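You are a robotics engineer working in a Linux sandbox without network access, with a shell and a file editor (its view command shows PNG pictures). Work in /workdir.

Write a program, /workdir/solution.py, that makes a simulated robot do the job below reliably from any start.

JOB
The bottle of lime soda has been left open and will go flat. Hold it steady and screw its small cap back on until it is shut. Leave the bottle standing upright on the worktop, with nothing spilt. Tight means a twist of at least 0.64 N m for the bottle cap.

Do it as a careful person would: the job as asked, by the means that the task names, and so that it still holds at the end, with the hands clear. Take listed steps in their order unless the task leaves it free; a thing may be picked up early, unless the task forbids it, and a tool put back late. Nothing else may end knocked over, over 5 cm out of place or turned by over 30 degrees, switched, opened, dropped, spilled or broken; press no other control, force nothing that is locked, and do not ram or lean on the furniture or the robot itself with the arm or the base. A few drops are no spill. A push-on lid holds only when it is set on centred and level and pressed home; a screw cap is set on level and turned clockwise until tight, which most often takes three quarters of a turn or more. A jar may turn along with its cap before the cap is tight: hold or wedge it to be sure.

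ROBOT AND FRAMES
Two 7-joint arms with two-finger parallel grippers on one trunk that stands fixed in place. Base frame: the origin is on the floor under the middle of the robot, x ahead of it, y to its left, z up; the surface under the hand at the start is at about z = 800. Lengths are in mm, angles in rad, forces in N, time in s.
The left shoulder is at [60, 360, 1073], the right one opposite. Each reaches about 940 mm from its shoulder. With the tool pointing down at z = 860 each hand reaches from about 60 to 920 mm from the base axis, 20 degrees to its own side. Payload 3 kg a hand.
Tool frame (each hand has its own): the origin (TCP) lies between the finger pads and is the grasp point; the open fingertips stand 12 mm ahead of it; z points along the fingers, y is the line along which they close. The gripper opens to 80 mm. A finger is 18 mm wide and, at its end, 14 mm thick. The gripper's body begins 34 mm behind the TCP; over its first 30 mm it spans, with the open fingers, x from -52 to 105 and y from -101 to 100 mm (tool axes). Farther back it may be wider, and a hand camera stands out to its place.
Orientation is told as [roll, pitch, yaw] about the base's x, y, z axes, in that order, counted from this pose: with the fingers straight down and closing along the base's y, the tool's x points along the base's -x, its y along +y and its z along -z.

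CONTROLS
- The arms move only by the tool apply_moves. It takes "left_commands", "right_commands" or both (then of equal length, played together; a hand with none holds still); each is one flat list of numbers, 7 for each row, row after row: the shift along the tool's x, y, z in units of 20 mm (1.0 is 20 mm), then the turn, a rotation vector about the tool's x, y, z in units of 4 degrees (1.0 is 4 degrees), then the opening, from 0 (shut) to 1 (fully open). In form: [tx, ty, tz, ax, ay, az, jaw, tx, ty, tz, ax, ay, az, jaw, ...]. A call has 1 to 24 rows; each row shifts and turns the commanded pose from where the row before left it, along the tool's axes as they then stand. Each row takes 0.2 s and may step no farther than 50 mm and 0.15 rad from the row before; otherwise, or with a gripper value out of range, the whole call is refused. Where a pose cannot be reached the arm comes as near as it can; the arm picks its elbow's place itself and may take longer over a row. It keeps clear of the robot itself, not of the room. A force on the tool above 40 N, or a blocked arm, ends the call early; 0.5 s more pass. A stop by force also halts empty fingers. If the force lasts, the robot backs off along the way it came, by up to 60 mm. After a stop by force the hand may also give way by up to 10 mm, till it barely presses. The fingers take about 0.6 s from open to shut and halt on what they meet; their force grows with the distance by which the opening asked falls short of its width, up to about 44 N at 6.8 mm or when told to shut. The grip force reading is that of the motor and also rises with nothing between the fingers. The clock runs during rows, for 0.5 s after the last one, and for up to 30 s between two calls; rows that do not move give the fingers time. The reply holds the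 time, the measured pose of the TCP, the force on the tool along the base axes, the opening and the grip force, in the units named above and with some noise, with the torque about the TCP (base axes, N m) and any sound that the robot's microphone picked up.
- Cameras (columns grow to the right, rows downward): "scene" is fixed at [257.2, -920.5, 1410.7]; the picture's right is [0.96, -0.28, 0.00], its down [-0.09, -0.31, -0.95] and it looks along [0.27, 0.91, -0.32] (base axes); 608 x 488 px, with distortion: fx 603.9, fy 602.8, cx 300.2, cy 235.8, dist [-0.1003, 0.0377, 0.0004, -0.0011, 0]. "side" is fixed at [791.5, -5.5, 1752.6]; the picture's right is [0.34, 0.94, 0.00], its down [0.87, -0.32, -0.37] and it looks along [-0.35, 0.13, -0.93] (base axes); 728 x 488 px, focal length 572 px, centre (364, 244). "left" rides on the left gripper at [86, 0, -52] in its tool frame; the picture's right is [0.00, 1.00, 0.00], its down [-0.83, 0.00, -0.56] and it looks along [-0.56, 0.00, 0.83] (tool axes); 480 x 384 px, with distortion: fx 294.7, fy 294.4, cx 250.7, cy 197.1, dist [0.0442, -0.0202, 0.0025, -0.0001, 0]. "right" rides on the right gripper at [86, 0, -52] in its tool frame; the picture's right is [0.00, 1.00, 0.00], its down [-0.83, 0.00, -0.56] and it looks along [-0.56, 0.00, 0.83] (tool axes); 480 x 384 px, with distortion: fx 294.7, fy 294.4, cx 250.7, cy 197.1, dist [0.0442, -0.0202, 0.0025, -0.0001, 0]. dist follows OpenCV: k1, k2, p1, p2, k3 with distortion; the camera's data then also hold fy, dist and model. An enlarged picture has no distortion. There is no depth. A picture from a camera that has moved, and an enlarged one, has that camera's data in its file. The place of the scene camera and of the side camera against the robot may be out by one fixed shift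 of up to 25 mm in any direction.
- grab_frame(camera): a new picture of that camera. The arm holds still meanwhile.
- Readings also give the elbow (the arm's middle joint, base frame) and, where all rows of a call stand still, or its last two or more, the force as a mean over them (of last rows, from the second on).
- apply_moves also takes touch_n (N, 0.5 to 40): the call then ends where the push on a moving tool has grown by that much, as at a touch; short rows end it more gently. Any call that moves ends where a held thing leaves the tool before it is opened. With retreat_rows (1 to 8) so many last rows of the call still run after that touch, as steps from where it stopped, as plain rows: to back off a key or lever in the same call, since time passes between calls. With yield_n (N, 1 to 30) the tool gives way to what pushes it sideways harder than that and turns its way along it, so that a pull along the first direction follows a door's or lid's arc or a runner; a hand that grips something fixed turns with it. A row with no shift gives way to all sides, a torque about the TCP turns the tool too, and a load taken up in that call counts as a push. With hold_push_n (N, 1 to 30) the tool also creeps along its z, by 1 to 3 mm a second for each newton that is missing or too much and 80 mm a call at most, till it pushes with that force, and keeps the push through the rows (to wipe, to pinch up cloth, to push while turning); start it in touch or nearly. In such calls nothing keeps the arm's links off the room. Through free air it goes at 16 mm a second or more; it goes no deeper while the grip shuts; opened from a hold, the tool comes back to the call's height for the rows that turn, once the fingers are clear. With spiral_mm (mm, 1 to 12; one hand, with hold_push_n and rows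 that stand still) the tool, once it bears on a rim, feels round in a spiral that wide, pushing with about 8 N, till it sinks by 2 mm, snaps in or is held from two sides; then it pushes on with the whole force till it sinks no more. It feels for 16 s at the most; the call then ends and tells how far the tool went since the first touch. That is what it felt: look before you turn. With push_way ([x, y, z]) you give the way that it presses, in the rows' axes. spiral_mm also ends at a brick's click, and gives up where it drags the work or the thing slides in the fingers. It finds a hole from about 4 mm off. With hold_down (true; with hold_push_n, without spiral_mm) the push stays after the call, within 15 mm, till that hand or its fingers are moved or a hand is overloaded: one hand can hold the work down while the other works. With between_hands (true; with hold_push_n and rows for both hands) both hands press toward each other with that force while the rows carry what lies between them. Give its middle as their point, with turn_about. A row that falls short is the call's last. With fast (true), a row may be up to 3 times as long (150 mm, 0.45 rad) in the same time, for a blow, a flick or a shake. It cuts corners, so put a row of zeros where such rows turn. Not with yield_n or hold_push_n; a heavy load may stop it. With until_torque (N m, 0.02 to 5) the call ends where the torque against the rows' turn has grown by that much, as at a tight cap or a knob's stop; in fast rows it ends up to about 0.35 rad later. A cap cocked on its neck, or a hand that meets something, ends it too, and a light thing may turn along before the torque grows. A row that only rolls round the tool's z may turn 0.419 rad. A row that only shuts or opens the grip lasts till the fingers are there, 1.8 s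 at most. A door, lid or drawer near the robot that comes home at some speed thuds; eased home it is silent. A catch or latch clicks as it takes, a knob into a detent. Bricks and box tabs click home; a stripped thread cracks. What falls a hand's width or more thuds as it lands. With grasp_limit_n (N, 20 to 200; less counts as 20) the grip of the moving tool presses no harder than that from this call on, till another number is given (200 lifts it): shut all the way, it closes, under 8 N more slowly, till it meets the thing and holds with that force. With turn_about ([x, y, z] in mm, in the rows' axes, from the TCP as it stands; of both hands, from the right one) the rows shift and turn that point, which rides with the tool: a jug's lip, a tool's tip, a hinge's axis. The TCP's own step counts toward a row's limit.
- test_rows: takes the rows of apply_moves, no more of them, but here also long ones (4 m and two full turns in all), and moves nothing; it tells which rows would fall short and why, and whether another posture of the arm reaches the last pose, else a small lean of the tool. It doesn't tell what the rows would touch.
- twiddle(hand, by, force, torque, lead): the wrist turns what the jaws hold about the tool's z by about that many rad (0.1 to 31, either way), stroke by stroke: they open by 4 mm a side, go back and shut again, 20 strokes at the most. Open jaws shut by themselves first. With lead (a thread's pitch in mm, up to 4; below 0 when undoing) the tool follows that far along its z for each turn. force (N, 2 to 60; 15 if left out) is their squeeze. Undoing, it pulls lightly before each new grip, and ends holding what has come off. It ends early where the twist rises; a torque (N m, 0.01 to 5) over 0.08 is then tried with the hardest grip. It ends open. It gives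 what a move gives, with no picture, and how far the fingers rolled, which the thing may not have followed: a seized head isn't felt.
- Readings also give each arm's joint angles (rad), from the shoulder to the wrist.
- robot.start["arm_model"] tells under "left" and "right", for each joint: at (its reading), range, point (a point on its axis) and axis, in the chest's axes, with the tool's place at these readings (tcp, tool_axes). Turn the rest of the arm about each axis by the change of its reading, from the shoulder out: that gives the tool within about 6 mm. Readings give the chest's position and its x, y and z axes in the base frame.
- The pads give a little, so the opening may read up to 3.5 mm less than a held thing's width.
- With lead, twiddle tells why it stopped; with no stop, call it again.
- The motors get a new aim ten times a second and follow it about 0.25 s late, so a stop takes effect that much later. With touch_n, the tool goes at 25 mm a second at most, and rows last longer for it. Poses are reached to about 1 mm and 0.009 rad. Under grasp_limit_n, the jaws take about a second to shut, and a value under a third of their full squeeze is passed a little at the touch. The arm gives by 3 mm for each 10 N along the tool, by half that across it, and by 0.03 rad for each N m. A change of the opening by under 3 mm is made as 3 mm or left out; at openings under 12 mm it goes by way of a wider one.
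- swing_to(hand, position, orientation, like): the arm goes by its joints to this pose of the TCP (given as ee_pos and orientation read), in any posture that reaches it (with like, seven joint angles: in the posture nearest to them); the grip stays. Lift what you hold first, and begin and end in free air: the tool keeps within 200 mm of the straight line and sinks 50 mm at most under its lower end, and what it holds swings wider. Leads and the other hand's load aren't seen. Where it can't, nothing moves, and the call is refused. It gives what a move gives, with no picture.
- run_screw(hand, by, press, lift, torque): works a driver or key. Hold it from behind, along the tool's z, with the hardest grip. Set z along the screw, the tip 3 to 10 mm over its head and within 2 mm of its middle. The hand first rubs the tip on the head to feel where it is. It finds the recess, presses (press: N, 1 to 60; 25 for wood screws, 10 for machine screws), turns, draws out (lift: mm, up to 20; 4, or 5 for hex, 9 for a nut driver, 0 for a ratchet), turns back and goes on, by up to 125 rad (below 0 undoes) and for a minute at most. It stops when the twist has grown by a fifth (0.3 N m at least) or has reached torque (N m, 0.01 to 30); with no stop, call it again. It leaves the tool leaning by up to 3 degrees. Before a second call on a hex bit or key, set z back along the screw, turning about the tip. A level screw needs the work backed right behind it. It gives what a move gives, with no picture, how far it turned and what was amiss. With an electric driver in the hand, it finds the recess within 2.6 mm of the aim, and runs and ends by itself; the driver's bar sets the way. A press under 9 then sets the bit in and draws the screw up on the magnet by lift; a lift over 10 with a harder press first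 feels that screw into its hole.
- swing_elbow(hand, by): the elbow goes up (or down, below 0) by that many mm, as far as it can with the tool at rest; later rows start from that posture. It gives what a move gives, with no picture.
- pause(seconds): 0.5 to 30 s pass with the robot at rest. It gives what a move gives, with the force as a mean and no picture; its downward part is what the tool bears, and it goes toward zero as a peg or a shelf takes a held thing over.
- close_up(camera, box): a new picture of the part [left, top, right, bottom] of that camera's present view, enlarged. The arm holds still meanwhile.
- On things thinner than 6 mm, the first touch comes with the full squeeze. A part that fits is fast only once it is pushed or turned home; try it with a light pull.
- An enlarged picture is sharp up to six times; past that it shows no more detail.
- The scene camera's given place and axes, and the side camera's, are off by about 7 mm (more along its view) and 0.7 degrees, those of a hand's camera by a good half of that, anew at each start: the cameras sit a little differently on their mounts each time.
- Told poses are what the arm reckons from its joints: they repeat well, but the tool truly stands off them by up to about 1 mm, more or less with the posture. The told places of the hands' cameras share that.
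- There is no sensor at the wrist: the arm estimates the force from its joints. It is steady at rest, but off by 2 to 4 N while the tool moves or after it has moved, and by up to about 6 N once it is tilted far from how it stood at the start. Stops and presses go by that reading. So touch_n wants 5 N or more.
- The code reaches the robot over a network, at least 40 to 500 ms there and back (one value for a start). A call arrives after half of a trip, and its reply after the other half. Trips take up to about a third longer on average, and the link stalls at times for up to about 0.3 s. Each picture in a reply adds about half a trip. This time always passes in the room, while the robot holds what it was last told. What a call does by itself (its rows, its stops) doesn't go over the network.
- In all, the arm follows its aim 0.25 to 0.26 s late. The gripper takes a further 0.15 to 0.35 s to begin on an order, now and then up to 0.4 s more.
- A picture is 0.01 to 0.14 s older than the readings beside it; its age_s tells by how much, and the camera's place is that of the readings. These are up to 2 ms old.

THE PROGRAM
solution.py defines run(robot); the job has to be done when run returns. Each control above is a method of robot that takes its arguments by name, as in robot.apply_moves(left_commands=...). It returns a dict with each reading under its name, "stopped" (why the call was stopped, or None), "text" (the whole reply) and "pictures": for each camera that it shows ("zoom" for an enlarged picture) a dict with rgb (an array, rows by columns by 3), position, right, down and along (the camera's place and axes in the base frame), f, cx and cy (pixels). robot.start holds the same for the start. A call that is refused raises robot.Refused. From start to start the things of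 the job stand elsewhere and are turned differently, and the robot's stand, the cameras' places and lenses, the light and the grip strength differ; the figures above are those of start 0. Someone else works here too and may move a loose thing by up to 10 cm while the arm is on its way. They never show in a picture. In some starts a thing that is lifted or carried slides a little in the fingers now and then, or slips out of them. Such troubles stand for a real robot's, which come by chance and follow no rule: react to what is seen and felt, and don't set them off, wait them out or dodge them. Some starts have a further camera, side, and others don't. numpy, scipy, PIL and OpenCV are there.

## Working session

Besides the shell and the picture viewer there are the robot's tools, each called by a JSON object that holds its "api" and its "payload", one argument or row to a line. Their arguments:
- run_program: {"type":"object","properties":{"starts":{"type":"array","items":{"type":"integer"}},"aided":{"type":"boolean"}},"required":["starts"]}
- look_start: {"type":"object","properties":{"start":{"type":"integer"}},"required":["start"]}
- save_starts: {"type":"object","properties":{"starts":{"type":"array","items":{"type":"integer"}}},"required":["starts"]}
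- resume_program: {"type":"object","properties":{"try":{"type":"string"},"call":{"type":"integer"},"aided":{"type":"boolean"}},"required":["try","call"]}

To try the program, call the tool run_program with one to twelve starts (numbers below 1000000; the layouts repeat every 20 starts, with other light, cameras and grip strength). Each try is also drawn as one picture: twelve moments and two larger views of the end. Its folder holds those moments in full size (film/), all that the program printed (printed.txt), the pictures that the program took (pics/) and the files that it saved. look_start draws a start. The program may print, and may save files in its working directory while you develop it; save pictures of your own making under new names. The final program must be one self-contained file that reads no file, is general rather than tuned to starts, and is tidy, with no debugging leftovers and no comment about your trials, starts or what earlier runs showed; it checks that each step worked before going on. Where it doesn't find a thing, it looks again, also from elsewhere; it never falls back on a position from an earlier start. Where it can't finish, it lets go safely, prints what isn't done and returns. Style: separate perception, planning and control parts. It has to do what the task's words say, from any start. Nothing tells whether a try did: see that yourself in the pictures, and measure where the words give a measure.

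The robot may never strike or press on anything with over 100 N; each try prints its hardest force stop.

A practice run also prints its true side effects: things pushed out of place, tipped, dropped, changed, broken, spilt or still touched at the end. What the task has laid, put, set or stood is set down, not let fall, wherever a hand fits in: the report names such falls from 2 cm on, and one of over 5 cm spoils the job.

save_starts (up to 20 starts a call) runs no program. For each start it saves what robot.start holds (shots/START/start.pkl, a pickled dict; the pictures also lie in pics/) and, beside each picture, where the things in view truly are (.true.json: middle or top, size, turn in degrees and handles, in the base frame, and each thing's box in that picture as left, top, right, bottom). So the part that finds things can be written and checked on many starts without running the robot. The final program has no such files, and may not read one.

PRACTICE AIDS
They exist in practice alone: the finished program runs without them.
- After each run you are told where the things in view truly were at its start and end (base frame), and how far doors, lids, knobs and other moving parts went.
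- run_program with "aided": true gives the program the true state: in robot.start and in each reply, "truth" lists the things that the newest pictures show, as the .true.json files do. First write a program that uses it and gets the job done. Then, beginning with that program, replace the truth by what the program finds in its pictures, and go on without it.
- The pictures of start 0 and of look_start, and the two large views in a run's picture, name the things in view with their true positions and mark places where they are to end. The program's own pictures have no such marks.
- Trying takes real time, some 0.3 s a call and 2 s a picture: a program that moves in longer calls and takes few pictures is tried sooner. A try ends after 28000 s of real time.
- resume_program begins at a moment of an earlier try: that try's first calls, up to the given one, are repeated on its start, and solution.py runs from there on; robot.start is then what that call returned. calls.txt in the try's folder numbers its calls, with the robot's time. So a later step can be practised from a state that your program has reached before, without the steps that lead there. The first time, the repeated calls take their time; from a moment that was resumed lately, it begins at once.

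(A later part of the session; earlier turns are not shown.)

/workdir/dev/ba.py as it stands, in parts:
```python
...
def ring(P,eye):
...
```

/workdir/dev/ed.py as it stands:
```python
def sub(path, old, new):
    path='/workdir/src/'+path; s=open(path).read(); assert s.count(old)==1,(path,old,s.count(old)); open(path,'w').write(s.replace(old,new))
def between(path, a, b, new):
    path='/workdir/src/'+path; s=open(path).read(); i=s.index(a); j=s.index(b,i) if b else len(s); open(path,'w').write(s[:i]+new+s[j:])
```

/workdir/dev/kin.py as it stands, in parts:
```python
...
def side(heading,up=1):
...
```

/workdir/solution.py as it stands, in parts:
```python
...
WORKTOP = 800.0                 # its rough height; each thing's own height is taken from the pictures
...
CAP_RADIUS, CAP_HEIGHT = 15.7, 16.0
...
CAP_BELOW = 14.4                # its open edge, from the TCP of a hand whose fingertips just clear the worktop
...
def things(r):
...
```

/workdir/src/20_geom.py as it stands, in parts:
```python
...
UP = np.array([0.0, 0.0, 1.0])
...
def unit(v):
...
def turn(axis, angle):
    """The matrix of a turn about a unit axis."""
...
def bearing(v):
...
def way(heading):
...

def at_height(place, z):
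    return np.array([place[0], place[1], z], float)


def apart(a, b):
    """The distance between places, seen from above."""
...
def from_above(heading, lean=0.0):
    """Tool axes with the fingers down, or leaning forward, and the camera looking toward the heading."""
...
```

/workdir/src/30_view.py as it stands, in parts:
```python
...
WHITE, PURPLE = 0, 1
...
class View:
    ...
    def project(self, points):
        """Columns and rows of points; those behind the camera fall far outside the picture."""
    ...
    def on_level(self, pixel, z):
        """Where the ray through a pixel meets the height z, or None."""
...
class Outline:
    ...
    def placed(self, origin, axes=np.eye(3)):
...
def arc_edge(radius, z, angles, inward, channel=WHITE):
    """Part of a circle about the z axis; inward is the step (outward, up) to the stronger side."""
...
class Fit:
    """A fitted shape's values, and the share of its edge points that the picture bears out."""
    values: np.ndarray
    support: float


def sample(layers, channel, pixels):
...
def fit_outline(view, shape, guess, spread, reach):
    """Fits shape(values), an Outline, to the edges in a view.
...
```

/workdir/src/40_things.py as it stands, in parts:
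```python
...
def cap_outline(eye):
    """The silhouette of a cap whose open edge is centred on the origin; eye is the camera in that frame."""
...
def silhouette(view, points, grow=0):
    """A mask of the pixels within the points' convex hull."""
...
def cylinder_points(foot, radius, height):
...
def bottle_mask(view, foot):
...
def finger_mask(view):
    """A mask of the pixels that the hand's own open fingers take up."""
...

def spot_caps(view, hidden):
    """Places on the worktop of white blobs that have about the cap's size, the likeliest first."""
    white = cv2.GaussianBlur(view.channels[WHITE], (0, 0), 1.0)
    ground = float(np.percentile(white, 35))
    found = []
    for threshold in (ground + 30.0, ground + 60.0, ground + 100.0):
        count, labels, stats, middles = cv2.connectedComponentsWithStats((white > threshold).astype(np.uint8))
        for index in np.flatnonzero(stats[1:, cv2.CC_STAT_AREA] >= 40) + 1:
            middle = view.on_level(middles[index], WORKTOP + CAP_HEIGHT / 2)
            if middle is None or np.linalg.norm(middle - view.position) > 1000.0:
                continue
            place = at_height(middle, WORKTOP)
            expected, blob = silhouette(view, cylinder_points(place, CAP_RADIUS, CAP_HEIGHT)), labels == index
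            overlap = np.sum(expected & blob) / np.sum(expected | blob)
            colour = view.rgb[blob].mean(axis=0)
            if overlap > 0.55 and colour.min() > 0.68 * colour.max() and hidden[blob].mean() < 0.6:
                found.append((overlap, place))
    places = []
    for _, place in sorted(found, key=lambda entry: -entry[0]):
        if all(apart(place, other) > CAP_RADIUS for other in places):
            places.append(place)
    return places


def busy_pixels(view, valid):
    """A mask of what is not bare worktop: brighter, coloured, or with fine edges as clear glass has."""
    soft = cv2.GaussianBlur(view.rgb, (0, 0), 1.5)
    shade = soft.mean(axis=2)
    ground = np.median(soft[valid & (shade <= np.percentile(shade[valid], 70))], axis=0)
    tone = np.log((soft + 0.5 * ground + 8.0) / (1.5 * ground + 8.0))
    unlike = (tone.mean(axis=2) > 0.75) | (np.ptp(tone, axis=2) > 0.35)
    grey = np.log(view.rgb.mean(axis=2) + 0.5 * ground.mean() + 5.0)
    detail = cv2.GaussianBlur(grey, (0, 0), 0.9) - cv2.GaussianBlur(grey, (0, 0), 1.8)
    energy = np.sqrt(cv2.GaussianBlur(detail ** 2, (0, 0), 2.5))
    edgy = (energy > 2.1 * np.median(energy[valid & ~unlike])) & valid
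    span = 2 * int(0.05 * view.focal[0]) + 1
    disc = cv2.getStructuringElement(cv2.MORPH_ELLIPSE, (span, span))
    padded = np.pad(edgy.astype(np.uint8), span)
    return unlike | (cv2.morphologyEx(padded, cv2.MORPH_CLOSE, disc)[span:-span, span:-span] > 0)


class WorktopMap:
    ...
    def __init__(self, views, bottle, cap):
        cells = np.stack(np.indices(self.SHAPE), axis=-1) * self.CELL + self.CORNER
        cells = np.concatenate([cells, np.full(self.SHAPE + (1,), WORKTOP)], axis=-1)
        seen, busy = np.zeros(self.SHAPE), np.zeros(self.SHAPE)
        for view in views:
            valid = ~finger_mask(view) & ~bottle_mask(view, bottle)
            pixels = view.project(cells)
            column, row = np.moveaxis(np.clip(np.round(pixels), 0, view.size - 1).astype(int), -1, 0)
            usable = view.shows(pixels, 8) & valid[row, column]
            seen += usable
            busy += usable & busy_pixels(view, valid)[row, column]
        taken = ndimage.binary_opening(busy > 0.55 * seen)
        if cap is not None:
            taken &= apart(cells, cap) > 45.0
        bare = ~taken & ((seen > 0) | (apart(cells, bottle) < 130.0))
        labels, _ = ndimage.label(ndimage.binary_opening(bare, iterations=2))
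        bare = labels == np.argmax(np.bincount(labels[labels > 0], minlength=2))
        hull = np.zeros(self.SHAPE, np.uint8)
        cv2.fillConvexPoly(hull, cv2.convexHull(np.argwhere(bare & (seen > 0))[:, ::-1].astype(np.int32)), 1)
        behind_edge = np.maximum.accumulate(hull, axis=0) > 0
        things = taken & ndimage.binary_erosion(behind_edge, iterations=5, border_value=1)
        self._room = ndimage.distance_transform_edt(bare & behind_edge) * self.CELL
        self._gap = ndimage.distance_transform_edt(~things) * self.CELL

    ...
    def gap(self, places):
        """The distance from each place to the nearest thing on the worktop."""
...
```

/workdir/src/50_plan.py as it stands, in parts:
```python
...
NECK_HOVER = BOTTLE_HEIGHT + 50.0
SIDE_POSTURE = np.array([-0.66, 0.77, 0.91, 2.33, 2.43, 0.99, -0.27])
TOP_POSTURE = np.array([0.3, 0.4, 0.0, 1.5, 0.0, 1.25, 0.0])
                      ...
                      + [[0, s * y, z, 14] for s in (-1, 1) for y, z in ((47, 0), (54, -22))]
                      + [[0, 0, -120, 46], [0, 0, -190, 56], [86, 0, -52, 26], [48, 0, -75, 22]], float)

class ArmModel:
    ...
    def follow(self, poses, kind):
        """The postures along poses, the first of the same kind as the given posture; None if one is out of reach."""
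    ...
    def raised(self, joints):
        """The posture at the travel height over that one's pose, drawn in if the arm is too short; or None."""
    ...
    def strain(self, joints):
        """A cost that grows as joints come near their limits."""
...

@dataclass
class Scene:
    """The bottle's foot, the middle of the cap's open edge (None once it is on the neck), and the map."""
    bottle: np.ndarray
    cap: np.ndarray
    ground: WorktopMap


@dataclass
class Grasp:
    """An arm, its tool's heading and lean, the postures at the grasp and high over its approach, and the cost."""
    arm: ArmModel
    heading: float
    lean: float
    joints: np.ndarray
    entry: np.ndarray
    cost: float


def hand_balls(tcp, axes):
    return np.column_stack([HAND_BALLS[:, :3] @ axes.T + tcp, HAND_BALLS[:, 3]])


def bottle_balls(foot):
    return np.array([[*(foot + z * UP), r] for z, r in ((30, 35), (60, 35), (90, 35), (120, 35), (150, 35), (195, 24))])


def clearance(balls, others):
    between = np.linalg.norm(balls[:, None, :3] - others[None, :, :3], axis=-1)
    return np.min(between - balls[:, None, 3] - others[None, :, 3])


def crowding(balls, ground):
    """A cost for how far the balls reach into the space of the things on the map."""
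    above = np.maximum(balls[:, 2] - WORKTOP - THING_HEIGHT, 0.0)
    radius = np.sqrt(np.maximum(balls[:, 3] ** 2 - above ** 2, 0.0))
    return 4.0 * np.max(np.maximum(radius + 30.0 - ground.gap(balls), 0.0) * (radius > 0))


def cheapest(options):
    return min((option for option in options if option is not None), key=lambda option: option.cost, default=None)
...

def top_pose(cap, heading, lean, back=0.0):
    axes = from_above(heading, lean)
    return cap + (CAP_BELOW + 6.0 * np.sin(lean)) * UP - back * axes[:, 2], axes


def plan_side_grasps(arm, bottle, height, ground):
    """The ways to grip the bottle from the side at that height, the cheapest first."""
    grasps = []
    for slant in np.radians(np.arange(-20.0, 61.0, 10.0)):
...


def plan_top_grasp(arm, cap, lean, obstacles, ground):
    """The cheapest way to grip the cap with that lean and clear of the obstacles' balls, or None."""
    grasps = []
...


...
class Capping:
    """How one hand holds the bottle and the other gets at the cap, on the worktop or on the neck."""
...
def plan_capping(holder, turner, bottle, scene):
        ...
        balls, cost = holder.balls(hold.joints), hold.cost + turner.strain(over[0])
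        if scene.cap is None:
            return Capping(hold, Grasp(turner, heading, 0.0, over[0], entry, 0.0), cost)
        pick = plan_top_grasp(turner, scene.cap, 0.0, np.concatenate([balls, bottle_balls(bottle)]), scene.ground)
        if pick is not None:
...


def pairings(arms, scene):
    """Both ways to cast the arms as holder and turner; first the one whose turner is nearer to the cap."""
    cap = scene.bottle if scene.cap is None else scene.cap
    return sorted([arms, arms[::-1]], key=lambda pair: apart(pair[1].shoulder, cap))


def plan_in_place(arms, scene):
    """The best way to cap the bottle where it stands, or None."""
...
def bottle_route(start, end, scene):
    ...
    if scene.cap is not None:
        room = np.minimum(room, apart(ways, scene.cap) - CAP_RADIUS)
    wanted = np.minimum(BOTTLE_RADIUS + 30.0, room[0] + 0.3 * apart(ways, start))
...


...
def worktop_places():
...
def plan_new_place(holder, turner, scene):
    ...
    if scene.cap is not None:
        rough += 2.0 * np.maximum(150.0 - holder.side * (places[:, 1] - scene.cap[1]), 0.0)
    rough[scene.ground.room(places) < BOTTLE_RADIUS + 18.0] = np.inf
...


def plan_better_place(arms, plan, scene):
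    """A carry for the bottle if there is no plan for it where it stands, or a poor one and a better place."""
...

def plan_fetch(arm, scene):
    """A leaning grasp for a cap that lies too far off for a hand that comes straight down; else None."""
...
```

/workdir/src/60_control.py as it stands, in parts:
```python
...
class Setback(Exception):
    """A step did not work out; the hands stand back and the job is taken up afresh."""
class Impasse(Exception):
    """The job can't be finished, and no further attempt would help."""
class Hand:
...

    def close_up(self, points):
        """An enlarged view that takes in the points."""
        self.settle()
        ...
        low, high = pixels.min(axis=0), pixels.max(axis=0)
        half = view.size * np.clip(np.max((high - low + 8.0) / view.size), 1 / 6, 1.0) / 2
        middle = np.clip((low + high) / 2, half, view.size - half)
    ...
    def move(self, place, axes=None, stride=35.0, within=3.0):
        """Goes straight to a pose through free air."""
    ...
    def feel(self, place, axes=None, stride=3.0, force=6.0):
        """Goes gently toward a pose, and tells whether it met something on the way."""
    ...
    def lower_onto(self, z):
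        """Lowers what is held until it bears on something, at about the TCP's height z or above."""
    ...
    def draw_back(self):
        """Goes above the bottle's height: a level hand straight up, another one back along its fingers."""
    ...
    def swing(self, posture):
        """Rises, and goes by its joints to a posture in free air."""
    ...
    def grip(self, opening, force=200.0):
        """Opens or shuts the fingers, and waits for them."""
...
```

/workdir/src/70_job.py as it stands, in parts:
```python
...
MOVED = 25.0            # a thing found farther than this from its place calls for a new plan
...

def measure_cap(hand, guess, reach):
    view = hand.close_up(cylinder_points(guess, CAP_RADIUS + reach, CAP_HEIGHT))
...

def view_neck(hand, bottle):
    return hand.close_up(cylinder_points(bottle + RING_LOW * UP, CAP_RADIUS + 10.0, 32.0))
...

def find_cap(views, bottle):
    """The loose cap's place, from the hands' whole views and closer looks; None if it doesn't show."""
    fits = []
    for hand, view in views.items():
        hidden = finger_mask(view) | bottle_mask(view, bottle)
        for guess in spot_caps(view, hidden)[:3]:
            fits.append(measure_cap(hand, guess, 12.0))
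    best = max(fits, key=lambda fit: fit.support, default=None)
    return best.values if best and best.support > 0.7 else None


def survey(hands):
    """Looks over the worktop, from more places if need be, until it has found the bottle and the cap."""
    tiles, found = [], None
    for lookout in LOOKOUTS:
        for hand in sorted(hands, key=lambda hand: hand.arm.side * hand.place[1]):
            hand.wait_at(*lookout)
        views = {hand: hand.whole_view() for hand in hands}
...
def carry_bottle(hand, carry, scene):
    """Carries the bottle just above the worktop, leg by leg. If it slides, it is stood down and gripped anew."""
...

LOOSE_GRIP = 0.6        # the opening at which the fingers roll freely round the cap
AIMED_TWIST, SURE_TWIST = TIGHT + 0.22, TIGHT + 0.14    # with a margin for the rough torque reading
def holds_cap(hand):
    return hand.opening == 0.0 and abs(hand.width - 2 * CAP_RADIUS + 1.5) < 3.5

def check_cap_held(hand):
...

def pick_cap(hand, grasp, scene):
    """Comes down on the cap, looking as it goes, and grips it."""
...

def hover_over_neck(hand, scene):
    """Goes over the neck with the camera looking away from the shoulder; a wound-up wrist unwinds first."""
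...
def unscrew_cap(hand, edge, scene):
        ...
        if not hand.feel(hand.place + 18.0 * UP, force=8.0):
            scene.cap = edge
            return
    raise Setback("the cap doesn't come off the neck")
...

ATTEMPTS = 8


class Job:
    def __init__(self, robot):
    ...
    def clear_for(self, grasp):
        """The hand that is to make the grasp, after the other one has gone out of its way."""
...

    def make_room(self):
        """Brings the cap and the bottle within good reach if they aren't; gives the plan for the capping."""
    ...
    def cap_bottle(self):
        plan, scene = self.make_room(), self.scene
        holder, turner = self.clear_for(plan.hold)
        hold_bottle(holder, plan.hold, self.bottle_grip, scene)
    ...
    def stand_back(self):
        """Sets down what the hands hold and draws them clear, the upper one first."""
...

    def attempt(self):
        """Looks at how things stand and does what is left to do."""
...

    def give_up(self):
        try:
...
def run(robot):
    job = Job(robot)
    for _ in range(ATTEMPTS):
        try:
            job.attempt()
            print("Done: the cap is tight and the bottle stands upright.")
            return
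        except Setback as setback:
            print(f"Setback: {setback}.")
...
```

```bash
cd /workdir/dev; python3 - <<'E'
from ed import *
T,P,C,J='40_things.py','50_plan.py','60_control.py','70_job.py'
sub('20_geom.py','''def at_height(''','''def wrapped(angle):
    return np.arctan2(np.sin(angle), np.cos(angle))


def at_height(''')
sub(T,'''@dataclass
class HeldCap:''','''@dataclass
class LooseCap:
    """A cap on the worktop: the place under its middle, and the way that its closed end faces."""
    place: np.ndarray
    crown: np.ndarray

    @property
    def is_flat(self):
        return abs(self.crown[2]) > 0.5

    @property
    def is_upright(self):
        return self.crown[2] > 0.5

    @property
    def middle(self):
        return self.place + (CAP_HEIGHT / 2 if self.is_flat else CAP_RADIUS) * UP

    def facing(self, eye):
        """The same cap, taken to have its closed end toward the eye."""
        return LooseCap(self.place, self.crown * np.copysign(1.0, self.crown @ (eye - self.middle)))

    def frame(self):
        """The middle of its open edge, and its axes."""
        across = np.array([0.0, 1.0, 0.0]) if self.is_flat else np.cross(UP, self.crown)
        return self.middle - CAP_HEIGHT / 2 * self.crown, np.column_stack([np.cross(across, self.crown), across, self.crown])

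    def points(self, margin=0.0):
        edge, own = self.frame()
        return cylinder_points(-margin * UP, CAP_RADIUS + margin, CAP_HEIGHT + 2 * margin) @ own.T + edge


def fit_loose_cap(view, guess, reach):
    """Fits a LooseCap to its silhouette, which doesn't tell its ends apart: they stay as in the guess."""
    seen = guess.facing(view.position)

    def cap_of(values):
        return LooseCap(at_height(values, guess.place[2]), turn(UP, values[2]) @ seen.crown)

    def shape(values):
        edge, own = cap_of(values).frame()
        return cap_outline((view.position - edge) @ own).placed(edge, own)

    fit = fit_outline(view, shape, [guess.place[0], guess.place[1], 0.0], [reach, reach, 0.3], reach)
    cap = cap_of(fit.values)
    return Fit(LooseCap(cap.place, cap.crown * (seen.crown @ guess.crown)), fit.support)


def with_ends_told(view, cap):
    """The cap the right way round: its open end shows as a bright rim round a darker hollow."""
    seen = cap.facing(view.position)
    edge, own = seen.frame()

    def brightness(radii):
        rings = [arc_edge(radius, CAP_HEIGHT, np.linspace(0, 2 * np.pi, 36), (0, 0)).placed(edge, own) for radius in radii]
        return np.array([sample(view.channels, ring.channel, view.project(ring.points)) for ring in rings])

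    rim, inside = brightness((13.5, 14.2, 14.9)).max(axis=0), brightness((5.0, 8.0, 11.0)).mean(axis=0)
    print("hollow %.2f" % np.mean(inside / rim), "cos %.2f" % (seen.crown @ unit(view.position - seen.middle)))  # dbg
    return LooseCap(cap.place, -seen.crown) if np.mean(inside / rim) < 0.88 else seen


@dataclass
class HeldCap:''')
between(T,'def spot_caps','def busy_pixels','''def cap_guesses(view, blob, pixel):
    """The caps that would look most like a blob round that pixel, one flat and some on their sides, and how like."""
    scored = []
    for crown in [UP] + [way(heading) for heading in np.radians(np.arange(0.0, 180.0, 15.0))]:
        middle = view.on_level(pixel, LooseCap(WORKTOP * UP, crown).middle[2])
        if middle is None or np.linalg.norm(middle - view.position) > 1000.0:
            return [], 0.0
        cap = LooseCap(at_height(middle, WORKTOP), crown)
        expected = silhouette(view, cap.points())
        scored.append((np.sum(expected & blob) / np.sum(expected | blob), cap))
    scored[1:] = sorted(scored[1:], key=lambda entry: -entry[0])[:4]
    return [cap for _, cap in scored], max(overlap for overlap, _ in scored)


def spot_caps(view, hidden):
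    """For each white blob of about the cap's size, the likeliest first, the guesses of how the cap lies there."""
    white = cv2.GaussianBlur(view.channels[WHITE], (0, 0), 1.0)
    ground = float(np.percentile(white, 35))
    found = []
    for threshold in (ground + 30.0, ground + 60.0, ground + 100.0):
        _, labels, stats, middles = cv2.connectedComponentsWithStats((white > threshold).astype(np.uint8))
        areas = stats[:, cv2.CC_STAT_AREA]
        for index in np.flatnonzero((areas >= 40) & (areas < 3000)):
            blob = labels == index
            colour = view.rgb[blob].mean(axis=0)
            if colour.min() > 0.68 * colour.max() and hidden[blob].mean() < 0.6:
                found.append(cap_guesses(view, blob, middles[index]))
    spots = []
    for guesses, overlap in sorted(found, key=lambda entry: -entry[1]):
        if overlap > 0.58 and all(apart(guesses[0].place, other[0].place) > CAP_RADIUS for other in spots):
            spots.append(guesses)
    return spots


''')
sub(T,'taken &= apart(cells, cap) > 45.0','taken &= apart(cells, cap.place) > 45.0')
sub('30_view.py','''    """A fitted shape's values, and the share of its edge points that the picture bears out."""
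    values: np.ndarray''','''    """What was fitted, and the share of its edge points that the picture bears out."""
    values: object''')

sub(P,'''[86, 0, -52, 26], [48, 0, -75, 22]], float)''','''[86, 0, -52, 26], [48, 0, -75, 22], [-24, 0, -66, 30]], float)''')
sub(P,'''    """The bottle's foot, the middle of the cap's open edge (None once it is on the neck), and the map."""
    bottle: np.ndarray
    cap: np.ndarray''','''    """The bottle's foot, the cap where it was last seen lying (None once it is on the neck), and the map."""
    bottle: np.ndarray
    cap: LooseCap''')
between(P,'def top_pose','def plan_side_grasps','''def top_pose(cap, heading, lean, back=0.0):
    axes = from_above(heading, lean)
    return cap.place + (CAP_BELOW + 3.5 * abs(np.sin(lean))) * UP - back * axes[:, 2], axes


''')
between(P,'def plan_top_grasp','@dataclass\nclass Capping','''def grip_headings(arm, cap, span):
    """The headings within that span of the arm's own from which the fingers close squarely on the cap."""
    ahead = bearing(cap.place - arm.shoulder)
    quarters = wrapped(bearing(cap.crown) - ahead + np.pi / 2 * np.arange(4))
    slants = np.radians(np.arange(-90.0, 91.0, 15.0)) if cap.is_flat else quarters
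    return ahead + slants[np.abs(slants) <= span]


def plan_top_grasp(arm, cap, headings, lean, obstacles, ground):
    """The cheapest way to grip the cap from those headings, with that lean, clear of the obstacles; or None."""
    grasps = []
    for heading in headings:
        poses = [top_pose(cap, heading, lean, back) for back in (0.0, 60.0, 120.0, 190.0, 250.0)]
        balls = np.concatenate([hand_balls(*pose) for pose in poses])
        room, slant = clearance(balls, obstacles), wrapped(heading - bearing(cap.place - arm.shoulder))
        if room > 15.0:
            cost = 2.0 * max(50.0 - room, 0.0) + 0.5 * crowding(balls, ground) + 10.0 * abs(slant)
            grasps.append((cost, heading, poses))
    for cost, heading, poses in sorted(grasps, key=lambda grasp: grasp[0])[:3]:
        postures = arm.follow(poses, TOP_POSTURE)
        entry = None if postures is None else arm.raised(postures[-1])
        if entry is not None and clearance(arm.balls(postures[0]), obstacles) > 15.0:
            return Grasp(arm, heading, lean, postures[0], entry, cost + arm.strain(postures[-1]) / 2)
    return None


def plan_pick(arm, scene, obstacles, lean=0.0):
    """The cheapest way to grip the cap with that lean, or None."""
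    headings = grip_headings(arm, scene.cap, 1.6 if lean == 0.0 else 0.8)
    return plan_top_grasp(arm, scene.cap, headings, lean, obstacles, scene.ground)


''')
sub(P,'''    return np.min(between - balls[:, None, 3] - others[None, :, 3])''','''    return np.min(between - balls[:, None, 3] - others[None, :, 3], initial=np.inf)''')
sub(P,'''        if scene.cap is None:
            return Capping(''','''        if scene.cap is None or not cap_is_ready:
            return Capping(''') if False else None
sub(P,'''plan_top_grasp(turner, scene.cap, 0.0, np.concatenate([balls, bottle_balls(bottle)]), scene.ground)''','''plan_pick(turner, scene, np.concatenate([balls, bottle_balls(bottle)]))''')
sub(P,'cap = scene.bottle if scene.cap is None else scene.cap\n','cap = scene.bottle if scene.cap is None else scene.cap.place\n')
sub(P,'apart(ways, scene.cap) - CAP_RADIUS','apart(ways, scene.cap.place) - CAP_RADIUS')
sub(P,'places[:, 1] - scene.cap[1]','places[:, 1] - scene.cap.place[1]')
between(P,'def plan_fetch',None,'''def cap_is_ready(arms, scene):
    """Whether the cap is on the neck, or lies open end down where a hand can come straight down on it."""
    no_obstacles = np.empty((0, 4))
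    return scene.cap is None or (scene.cap.is_upright and any(plan_pick(arm, scene, no_obstacles) for arm in arms))


@dataclass
class Tipping:
    """A grasp from above, and the leans at which the hand takes the cap and lets it go."""
    grasp: Grasp
    first: float
    last: float
    cost: float


def plan_tipping(arm, scene):
    """How to tip a cap over where it lies: from its crown onto its side, or from its side onto its edge; or None."""
    cap, obstacles, plans = scene.cap, bottle_balls(scene.bottle), []
    for heading in grip_headings(arm, cap, 1.8):
        toward = 1.0 if cap.is_flat else cap.crown @ way(heading)
        grasp = plan_top_grasp(arm, cap, [heading], 0.0, obstacles, scene.ground) if abs(toward) > 0.9 else None
        for leans in (TIPPING_LEANS[:1] if cap.is_flat else TIPPING_LEANS) if grasp else ():
            postures = arm.follow([top_pose(cap, heading, lean) for lean in np.linspace(*leans, 5)[::-1]], grasp.joints)
            if postures is not None:
                balls = np.concatenate([arm.balls(joints) for joints in postures])
                if clearance(balls, obstacles) > 20.0 and crowding(balls, scene.ground) < 60.0:
                    cost = grasp.cost + max(map(arm.strain, postures)) - 40.0 * (leans[1] - leans[0])
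                    plans.append(Tipping(grasp, *(leans if toward > 0 else leans[::-1]), cost))
    return cheapest(plans)


def plan_fetch(arms, scene):
    """A grasp with which to bring the cap to a better place, leaning no more than it has to; or None."""
    obstacles = bottle_balls(scene.bottle)
    grasps = (cheapest(plan_pick(arm, scene, obstacles, lean) for arm in arms) for lean in (0.0, 0.3, 0.55))
    return next(filter(None, grasps), None)


def plan_cap_place(arm, near, scene):
    """A place with room all round for the cap, near the given one, in the arm's easy reach and on its side."""
    places = worktop_places()
    costs = (0.3 * apart(places, near) + 5.0 * np.maximum(100.0 - scene.ground.room(places), 0.0)
             + 1.0 * np.maximum(170.0 - scene.ground.gap(places), 0.0)
             + 2.0 * np.maximum(apart(places, arm.shoulder) - 630.0, 0.0)
             + 2.0 * np.maximum(260.0 - arm.side * (places[:, 1] - scene.bottle[1]), 0.0))
    return places[np.argmin(costs)]


def low_way_is_clear(tcp, axes, place, scene):
    """Whether a hand can go level to a place without meeting the bottle or coming nearer to other things."""
    stations = [hand_balls(at, axes) for at in np.linspace(tcp, at_height(place, tcp[2]), 10)]
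    balls = np.concatenate(stations)
    return (clearance(balls, bottle_balls(scene.bottle)) > 15.0
            and crowding(balls, scene.ground) <= crowding(stations[0], scene.ground))
''')
sub(P,'''SIDE_POSTURE =''','''TIPPING_LEANS = ((-0.82, 0.58), (-0.82, 0.2), (-0.45, 0.58))    # any farther and the hand meets the worktop
SIDE_POSTURE =''')

sub(C,'''    def close_up(self, points):
        """An enlarged view that takes in the points."""''','''    def close_up(self, points, zoom=6.0):
        """A view that takes in the points, enlarged by that much at the most."""''')
sub(C,'1 / 6, 1.0) / 2','1.0 / zoom, 1.0) / 2')

between(J,'def measure_cap','def view_neck','')
between(J,'def find_cap','def survey','''def find_cap(views, bottle):
    """The loose cap, from the hands' whole views and closer looks; None if it doesn't show how it lies."""
    looks = [(hand, hand.close_up(guesses[0].points(14.0)), guesses) for hand, view in views.items()
             for guesses in spot_caps(view, finger_mask(view) | bottle_mask(view, bottle))[:3]]
    fits = [(hand, view, fit_loose_cap(view, guesses[0], 12.0)) for hand, view, guesses in looks]
    if all(fit.support < 0.88 for _, _, fit in fits):
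        fits += [(hand, view, fit_loose_cap(view, guess, 12.0)) for hand, view, guesses in looks for guess in guesses[1:]]
    for hand, view, fit in sorted(fits, key=lambda entry: -entry[2].support):
        cap = fit.values
        if fit.support > 0.7 and abs(cap.crown @ unit(view.position - cap.middle)) > 0.2:
            print("cap %.2f" % fit.support, end=" ")  # dbg
            filled = hand.close_up(cap.points(), zoom=16.0)       # so that the exposure suits the cap
            return with_ends_told(filled, cap)
    return None


''')
sub(J,'abs(hand.width - 2 * CAP_RADIUS + 1.5) < 3.5','CAP_HEIGHT - 4.0 < hand.width < 2 * CAP_RADIUS + 2.0')
between(J,'def pick_cap','def hover_over_neck','''def approach_cap(hand, grasp, scene):
    """Comes down over the cap, looking as it goes."""
    hand.swing(grasp.entry)
    hand.move(*top_pose(scene.cap, grasp.heading, grasp.lean, 250.0), within=10.0)
    for back in (120.0, 40.0):
        hand.move(*top_pose(scene.cap, grasp.heading, grasp.lean, back))
        fit = fit_loose_cap(hand.close_up(scene.cap.points(12.0)), scene.cap, 15.0)
        if fit.support < 0.6 or apart(fit.values.place, scene.cap.place) > MOVED:
            raise Setback("the cap doesn't lie where it did")
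        scene.cap = fit.values


def grip_cap(hand, heading, lean, scene):
    """Lowers the open fingers round the cap, to just over the worktop, and grips it."""
    hand.move(*top_pose(scene.cap, heading, lean, 8.0), stride=10.0, within=1.0)
    if hand.feel(*top_pose(scene.cap, heading, lean)):
        hand.move(hand.place + 1.5 * UP, within=1.0)
    hand.grip(0.0)
    check_cap_held(hand)


def pick_cap(hand, grasp, scene):
    approach_cap(hand, grasp, scene)
    grip_cap(hand, grasp.heading, grasp.lean, scene)


def tip_cap(hand, tipping, scene):
    """Takes the cap with the hand leaning one way and sets it down again with the hand leaning the other way."""
    heading = tipping.grasp.heading
    approach_cap(hand, tipping.grasp, scene)
    above = hand.place
    try:
        hand.move(above, from_above(heading, tipping.first), stride=25.0)
        grip_cap(hand, heading, tipping.first, scene)
        hand.move(hand.place + CAP_LIFT * UP, stride=6.0)
        hand.move(hand.place, from_above(heading, tipping.last), stride=25.0)
        hand.lower_onto(scene.cap.place[2] + CAP_BELOW + 4.0)
        hand.grip(1.0)
    finally:
        hand.move(above)
        hand.move(above, from_above(heading), stride=25.0)


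def put_cap_down(hand, scene):
    """Sets the held cap down on a bare place within easy reach, keeping it low if the way there is clear."""
    place = plan_cap_place(hand.arm, hand.place, scene)
    if low_way_is_clear(hand.place, hand.axes, place, scene):
        hand.move(hand.place + CAP_LIFT * UP, stride=6.0)
    else:
        hand.draw_back()
    hand.move(at_height(place, hand.place[2]), stride=25.0, within=10.0)
    hand.move(place + (CAP_BELOW + CAP_LIFT) * UP)
    hand.lower_onto(place[2] + CAP_BELOW)
    hand.grip(1.0)


''')
sub(J,'''LOOSE_GRIP = 0.6 ''','''CAP_LIFT = 12.0
LOOSE_GRIP = 0.6 ''')
sub(J,'            scene.cap = edge\n','            scene.cap = LooseCap(scene.bottle, UP)\n')
between(J,'ATTEMPTS = 8','class Job','''ROUNDS = 20


''')
between(J,'    def make_room','        holder, turner = self.clear_for(plan.hold)','''    def move_bottle(self, carry):
        carry_bottle(self.clear_for(carry.grasp)[0], carry, self.scene)

    def prepare_cap(self):
        """Takes a cap that lies wrong way up or too far off one step nearer to being ready."""
        scene = self.scene
        tipping = None if scene.cap.is_upright else cheapest(plan_tipping(arm, scene) for arm in self.arms)
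        fetch = None if tipping else plan_fetch(self.arms, scene)
        carry = None if tipping or fetch else plan_better_place(self.arms, None, scene)
        print("prepare", scene.cap, tipping and (tipping.grasp.arm.side, round(tipping.grasp.heading, 2), tipping.first, tipping.last), fetch and (fetch.arm.side, fetch.lean), bool(carry))  # dbg
        if tipping:
            tip_cap(self.clear_for(tipping.grasp)[0], tipping, scene)
        elif fetch:
            hand = self.clear_for(fetch)[0]
            pick_cap(hand, fetch, scene)
            put_cap_down(hand, scene)
        elif carry:
            self.move_bottle(carry)
        else:
            raise Impasse("no hand can get at the cap")

    def make_room(self):
        """Brings the bottle to where both hands can work if it isn't there; gives the plan for the capping."""
        plan = plan_in_place(self.arms, self.scene)
        carry = plan_better_place(self.arms, plan, self.scene)
        print("plan", self.scene.bottle[:2], self.scene.cap and self.scene.cap.place[:2], plan and (round(plan.cost), int(plan.hold.arm.side)), carry and (round(carry.cost), int(carry.grasp.arm.side), carry.stations[-1][0][:2]))  # dbg
        if carry:
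            self.move_bottle(carry)
            plan = plan_in_place(self.arms, self.scene)
        if plan is None:
            raise Setback("the hands can't both get at the bottle and the cap")
        return plan

    def cap_bottle(self):
        plan, scene = self.make_room(), self.scene
''')
between(J,'    def attempt','    def give_up','''    def advance(self):
        """Looks at how things stand and does what comes next; tells whether the job is done."""
        self.stand_back()
        self.scene = survey(self.hands)
        self.tight = self.tight and self.scene.cap is None
        if not cap_is_ready(self.arms, self.scene):
            self.prepare_cap()
        elif not self.tight:
            self.cap_bottle()
        return self.tight

''')
sub(J,'''    for _ in range(ATTEMPTS):
        try:
            job.attempt()
            print("Done: the cap is tight and the bottle stands upright.")
            return
''','''    for _ in range(ROUNDS):
        try:
            if job.advance():
                print("Done: the cap is tight and the bottle stands upright.")
                return
''')
E
cd ..; dev/mk.sh dev/tail.py; grep -n "measure_cap\|scene.cap\b[^. ]" solution.py | head -30; python3 dev/calls.py 026_start3 123 132 | cut -c1-100;  python3 dev/calls.py 026_start3 252 265 | cut -c1-100
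```

```text
808:    headings = grip_headings(arm, scene.cap, 1.6 if lean == 0.0 else 0.8)
809:    return plan_top_grasp(arm, scene.cap, headings, lean, obstacles, scene.ground)
942:    cap, obstacles, plans = scene.cap, bottle_balls(scene.bottle), []
1405:    hand.move(*top_pose(scene.cap, grasp.heading, grasp.lean, 250.0), within=10.0)
1407:        hand.move(*top_pose(scene.cap, grasp.heading, grasp.lean, back))
1408:        fit = fit_loose_cap(hand.close_up(scene.cap.points(12.0)), scene.cap, 15.0)
1416:    hand.move(*top_pose(scene.cap, heading, lean, 8.0), stride=10.0, within=1.0)
1417:    if hand.feel(*top_pose(scene.cap, heading, lean)):
1625:        print("prepare", scene.cap, tipping and (tipping.grasp.arm.side, round(tipping.grasp.heading, 2), tipping.first, tipping.last), fetch and (fetch.arm.side, fetch.lean), bool(carry))  # dbg
123 141.0 r move<draw_back<hover_over_neck 10 {} [729.1, -79.8, 905.2] [-0.002, 0.0, -0.133] F [0.6,
124 142.4 r grip<stand_back<<module> 1 {'grasp_limit_n': 200.0} [729.2, -79.8, 905.4] [-0.002, 0.002
125 143.2 r grip<stand_back<<module> 1 {} [729.2, -79.8, 905.4] [-0.002, 0.002, -0.133] F [2.8, -2.9
126 145.2 r move<draw_back<rise 7 {} [729.2, -80.3, 1064.6] [-0.002, 0.002, -0.133] F [-0.4, -2.1, 1
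127 146.8 r move<rise<swing 5 {} [691.8, -95.3, 1219.3] [-0.002, 0.002, -0.133] F [0.7, -2.0, -1.5] 
128 149.7 r swing<wait_at<stand_back 0 {} [419.6, -440.5, 1220.3] [0.0, -0.002, -0.002] F [0.7, -3.1
129 150.9 l grip<release_bottle<back_off 1 {'grasp_limit_n': 200.0} [627.3, 65.2, 888.0] [2.499, 1.5
130 151.7 l grip<release_bottle<back_off 1 {} [627.3, 65.2, 888.0] [2.456, 1.571, -1.869] F [-0.9, 0
131 153.3 l move<back_off<stand_back 5 {} [594.9, 143.7, 887.3] [1.991, 1.571, -2.333] F [-0.7, -0.4
132 156.3 l move<draw_back<rise 8 {} [595.0, 144.5, 1063.1] [2.739, 1.571, -1.585] F [-0.2, 0.0, -0.
252 291.3 r move<draw_back<hover_over_neck 10 {} [691.7, -138.3, 903.8] [0.0, -0.002, -0.714] F [2.4
253 292.7 r grip<stand_back<<module> 1 {'grasp_limit_n': 200.0} [691.9, -138.2, 904.0] [0.002, -0.00
254 293.6 r grip<stand_back<<module> 1 {} [691.9, -138.2, 904.0] [0.002, -0.002, -0.714] F [2.7, -2.
255 295.6 r move<draw_back<rise 7 {} [691.1, -137.8, 1063.9] [0.0, -0.002, -0.714] F [0.7, -3.2, 1.0
256 297.2 r move<rise<swing 5 {} [690.6, -137.1, 1219.9] [0.0, -0.002, -0.714] F [-0.3, -3.6, 0.8] T
257 299.8 r swing<wait_at<stand_back 0 {} [419.9, -440.3, 1220.1] [-0.002, -0.002, 0.002] F [0.9, -0
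258 301.0 l grip<release_bottle<back_off 1 {'grasp_limit_n': 200.0} [626.9, 66.2, 888.0] [3.133, 1.5
259 301.9 l grip<release_bottle<back_off 1 {} [626.9, 66.2, 888.0] [3.089, 1.571, -1.23] F [-1.4, -0
260 303.5 l move<back_off<stand_back 5 {} [594.4, 144.3, 887.8] [2.843, 1.571, -1.476] F [-1.6, -0.7
261 305.7 l move<draw_back<rise 8 {} [594.4, 146.2, 1063.3] [1.093, 1.571, 3.06] F [-1.2, 0.0, -1.2]
262 308.1 l move<rise<stand_back 5 {} [594.1, 145.7, 1219.4] [3.058, 1.571, -1.26] F [-2.0, -0.6, 0.
263 311.7 l swing<wait_at<survey 0 {} [560.6, 230.6, 1220.1] [0.004, 0.0, -0.003] F [0.6, -0.7, -0.5
264 314.1 r swing<wait_at<survey 0 {} [559.5, -230.8, 1219.8] [-0.002, -0.002, 0.0] F [1.6, -1.9, -0
265 pause settle<whole_view<survey [('bottle o', [628.0, 63.0, 907.0], -24.0, 0), ('bottle c', [677.
```

```bash
cd /workdir; ls; wc -l src/*; cat dev/mk.sh; cat dev/xlib.py; cat dev/tail.py
```

```text
dev
pics
runs
shots
solution.py
src
start0
   15 src/10_head.py
   19 src/15_dims.py
   67 src/20_geom.py
  179 src/30_view.py
  344 src/40_things.py
  353 src/50_plan.py
  196 src/60_control.py
  539 src/70_job.py
 1712 total
#!/bin/bash
cd /workdir
python3 - "$@" <<'P'
import glob,sys
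parts=[open(f).read().strip('\n') for f in sorted(glob.glob('src/*.py'))]
s=parts[0]+'\n\n'+'\n\n\n'.join(parts[1:])+'\n'
s=s.replace('\n\n\n# ------------------------------------------------------------------ geometry','\n\n# ------------------------------------------------------------------ geometry')
if len(sys.argv)<2: s=''.join(l for l in s.splitlines(True) if not l.rstrip().endswith('# dbg'))
for f in sys.argv[1:]: s+=open(f).read()
open('solution.py','w').write(s); compile(s,'solution.py','exec')
P

np.set_printoptions(precision=2, suppress=True, linewidth=200)
def things(r):
    t = r.get('truth') or []
    return {x['name']: x for x in (t['things'] if isinstance(t, dict) else t)}
def resume(robot):
    readings = dict(robot.start); pics = {}
    for n in HANDS:
        r = robot.grab_frame(camera=n); pics.update(r['pictures']); readings.update(r)
    readings['pictures'] = pics
    if 'arm_model' not in readings: readings['arm_model'] = ARM
    hands = [Hand(robot, readings, n) for n in HANDS]
    for h in hands: h.opening = 1.0 if h.width > 76 else 0.0
    return hands
def tell(hand, tag='', cam='scene'):
    t = things(hand.call('grab_frame', camera=cam))
    print(tag, hand.readings['time'], hand.place, 'F', hand.reading('contact_force'), 'w', hand.width, hand.reading('gripper_force'),
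          [(n[7:10], x['centre'], x['yaw'], x['tilt']) for n, x in t.items() if 'bottle' in n])


# ---- development logging
import pickle, warnings, traceback, sys
np.set_printoptions(precision=2, suppress=True, linewidth=200)
LOG = []
class Spy:
    def __init__(s, robot): s._r = robot; s.start = robot.start; s.Refused = robot.Refused
    def __getattr__(s, name):
        def call(**kw):
            f = sys._getframe(1); who = []
            while f is not None and len(who) < 9:
                who.append(f.f_code.co_name); f = f.f_back
            r = getattr(s._r, name)(**kw)
            LOG.append(dict(kind='call', name=name, kw=kw, reply=r, who=who))
            return r
        return call
_fit_outline = fit_outline
def fit_outline(view, shape, guess, spread, reach):
    fit = _fit_outline(view, shape, guess, spread, reach)
    f = sys._getframe(1); who = []
    while f is not None and len(who) < 6:
        who.append(f.f_code.co_name); f = f.f_back
    LOG.append(dict(kind='fit', who=who, guess=np.array(guess, float), values=fit.values, support=fit.support, outline=vars(shape(fit.values)), position=view.position, axes=view.axes, tcp=view.tcp, tool=view.tool))
    return fit
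_run = run
def run(robot):
    warnings.simplefilter('ignore')
    try:
        _run(Spy(robot))
    except Exception:
        traceback.print_exc(file=sys.stdout)
    pickle.dump(dict(start=robot.start, log=LOG), open('log.pkl', 'wb'))
```

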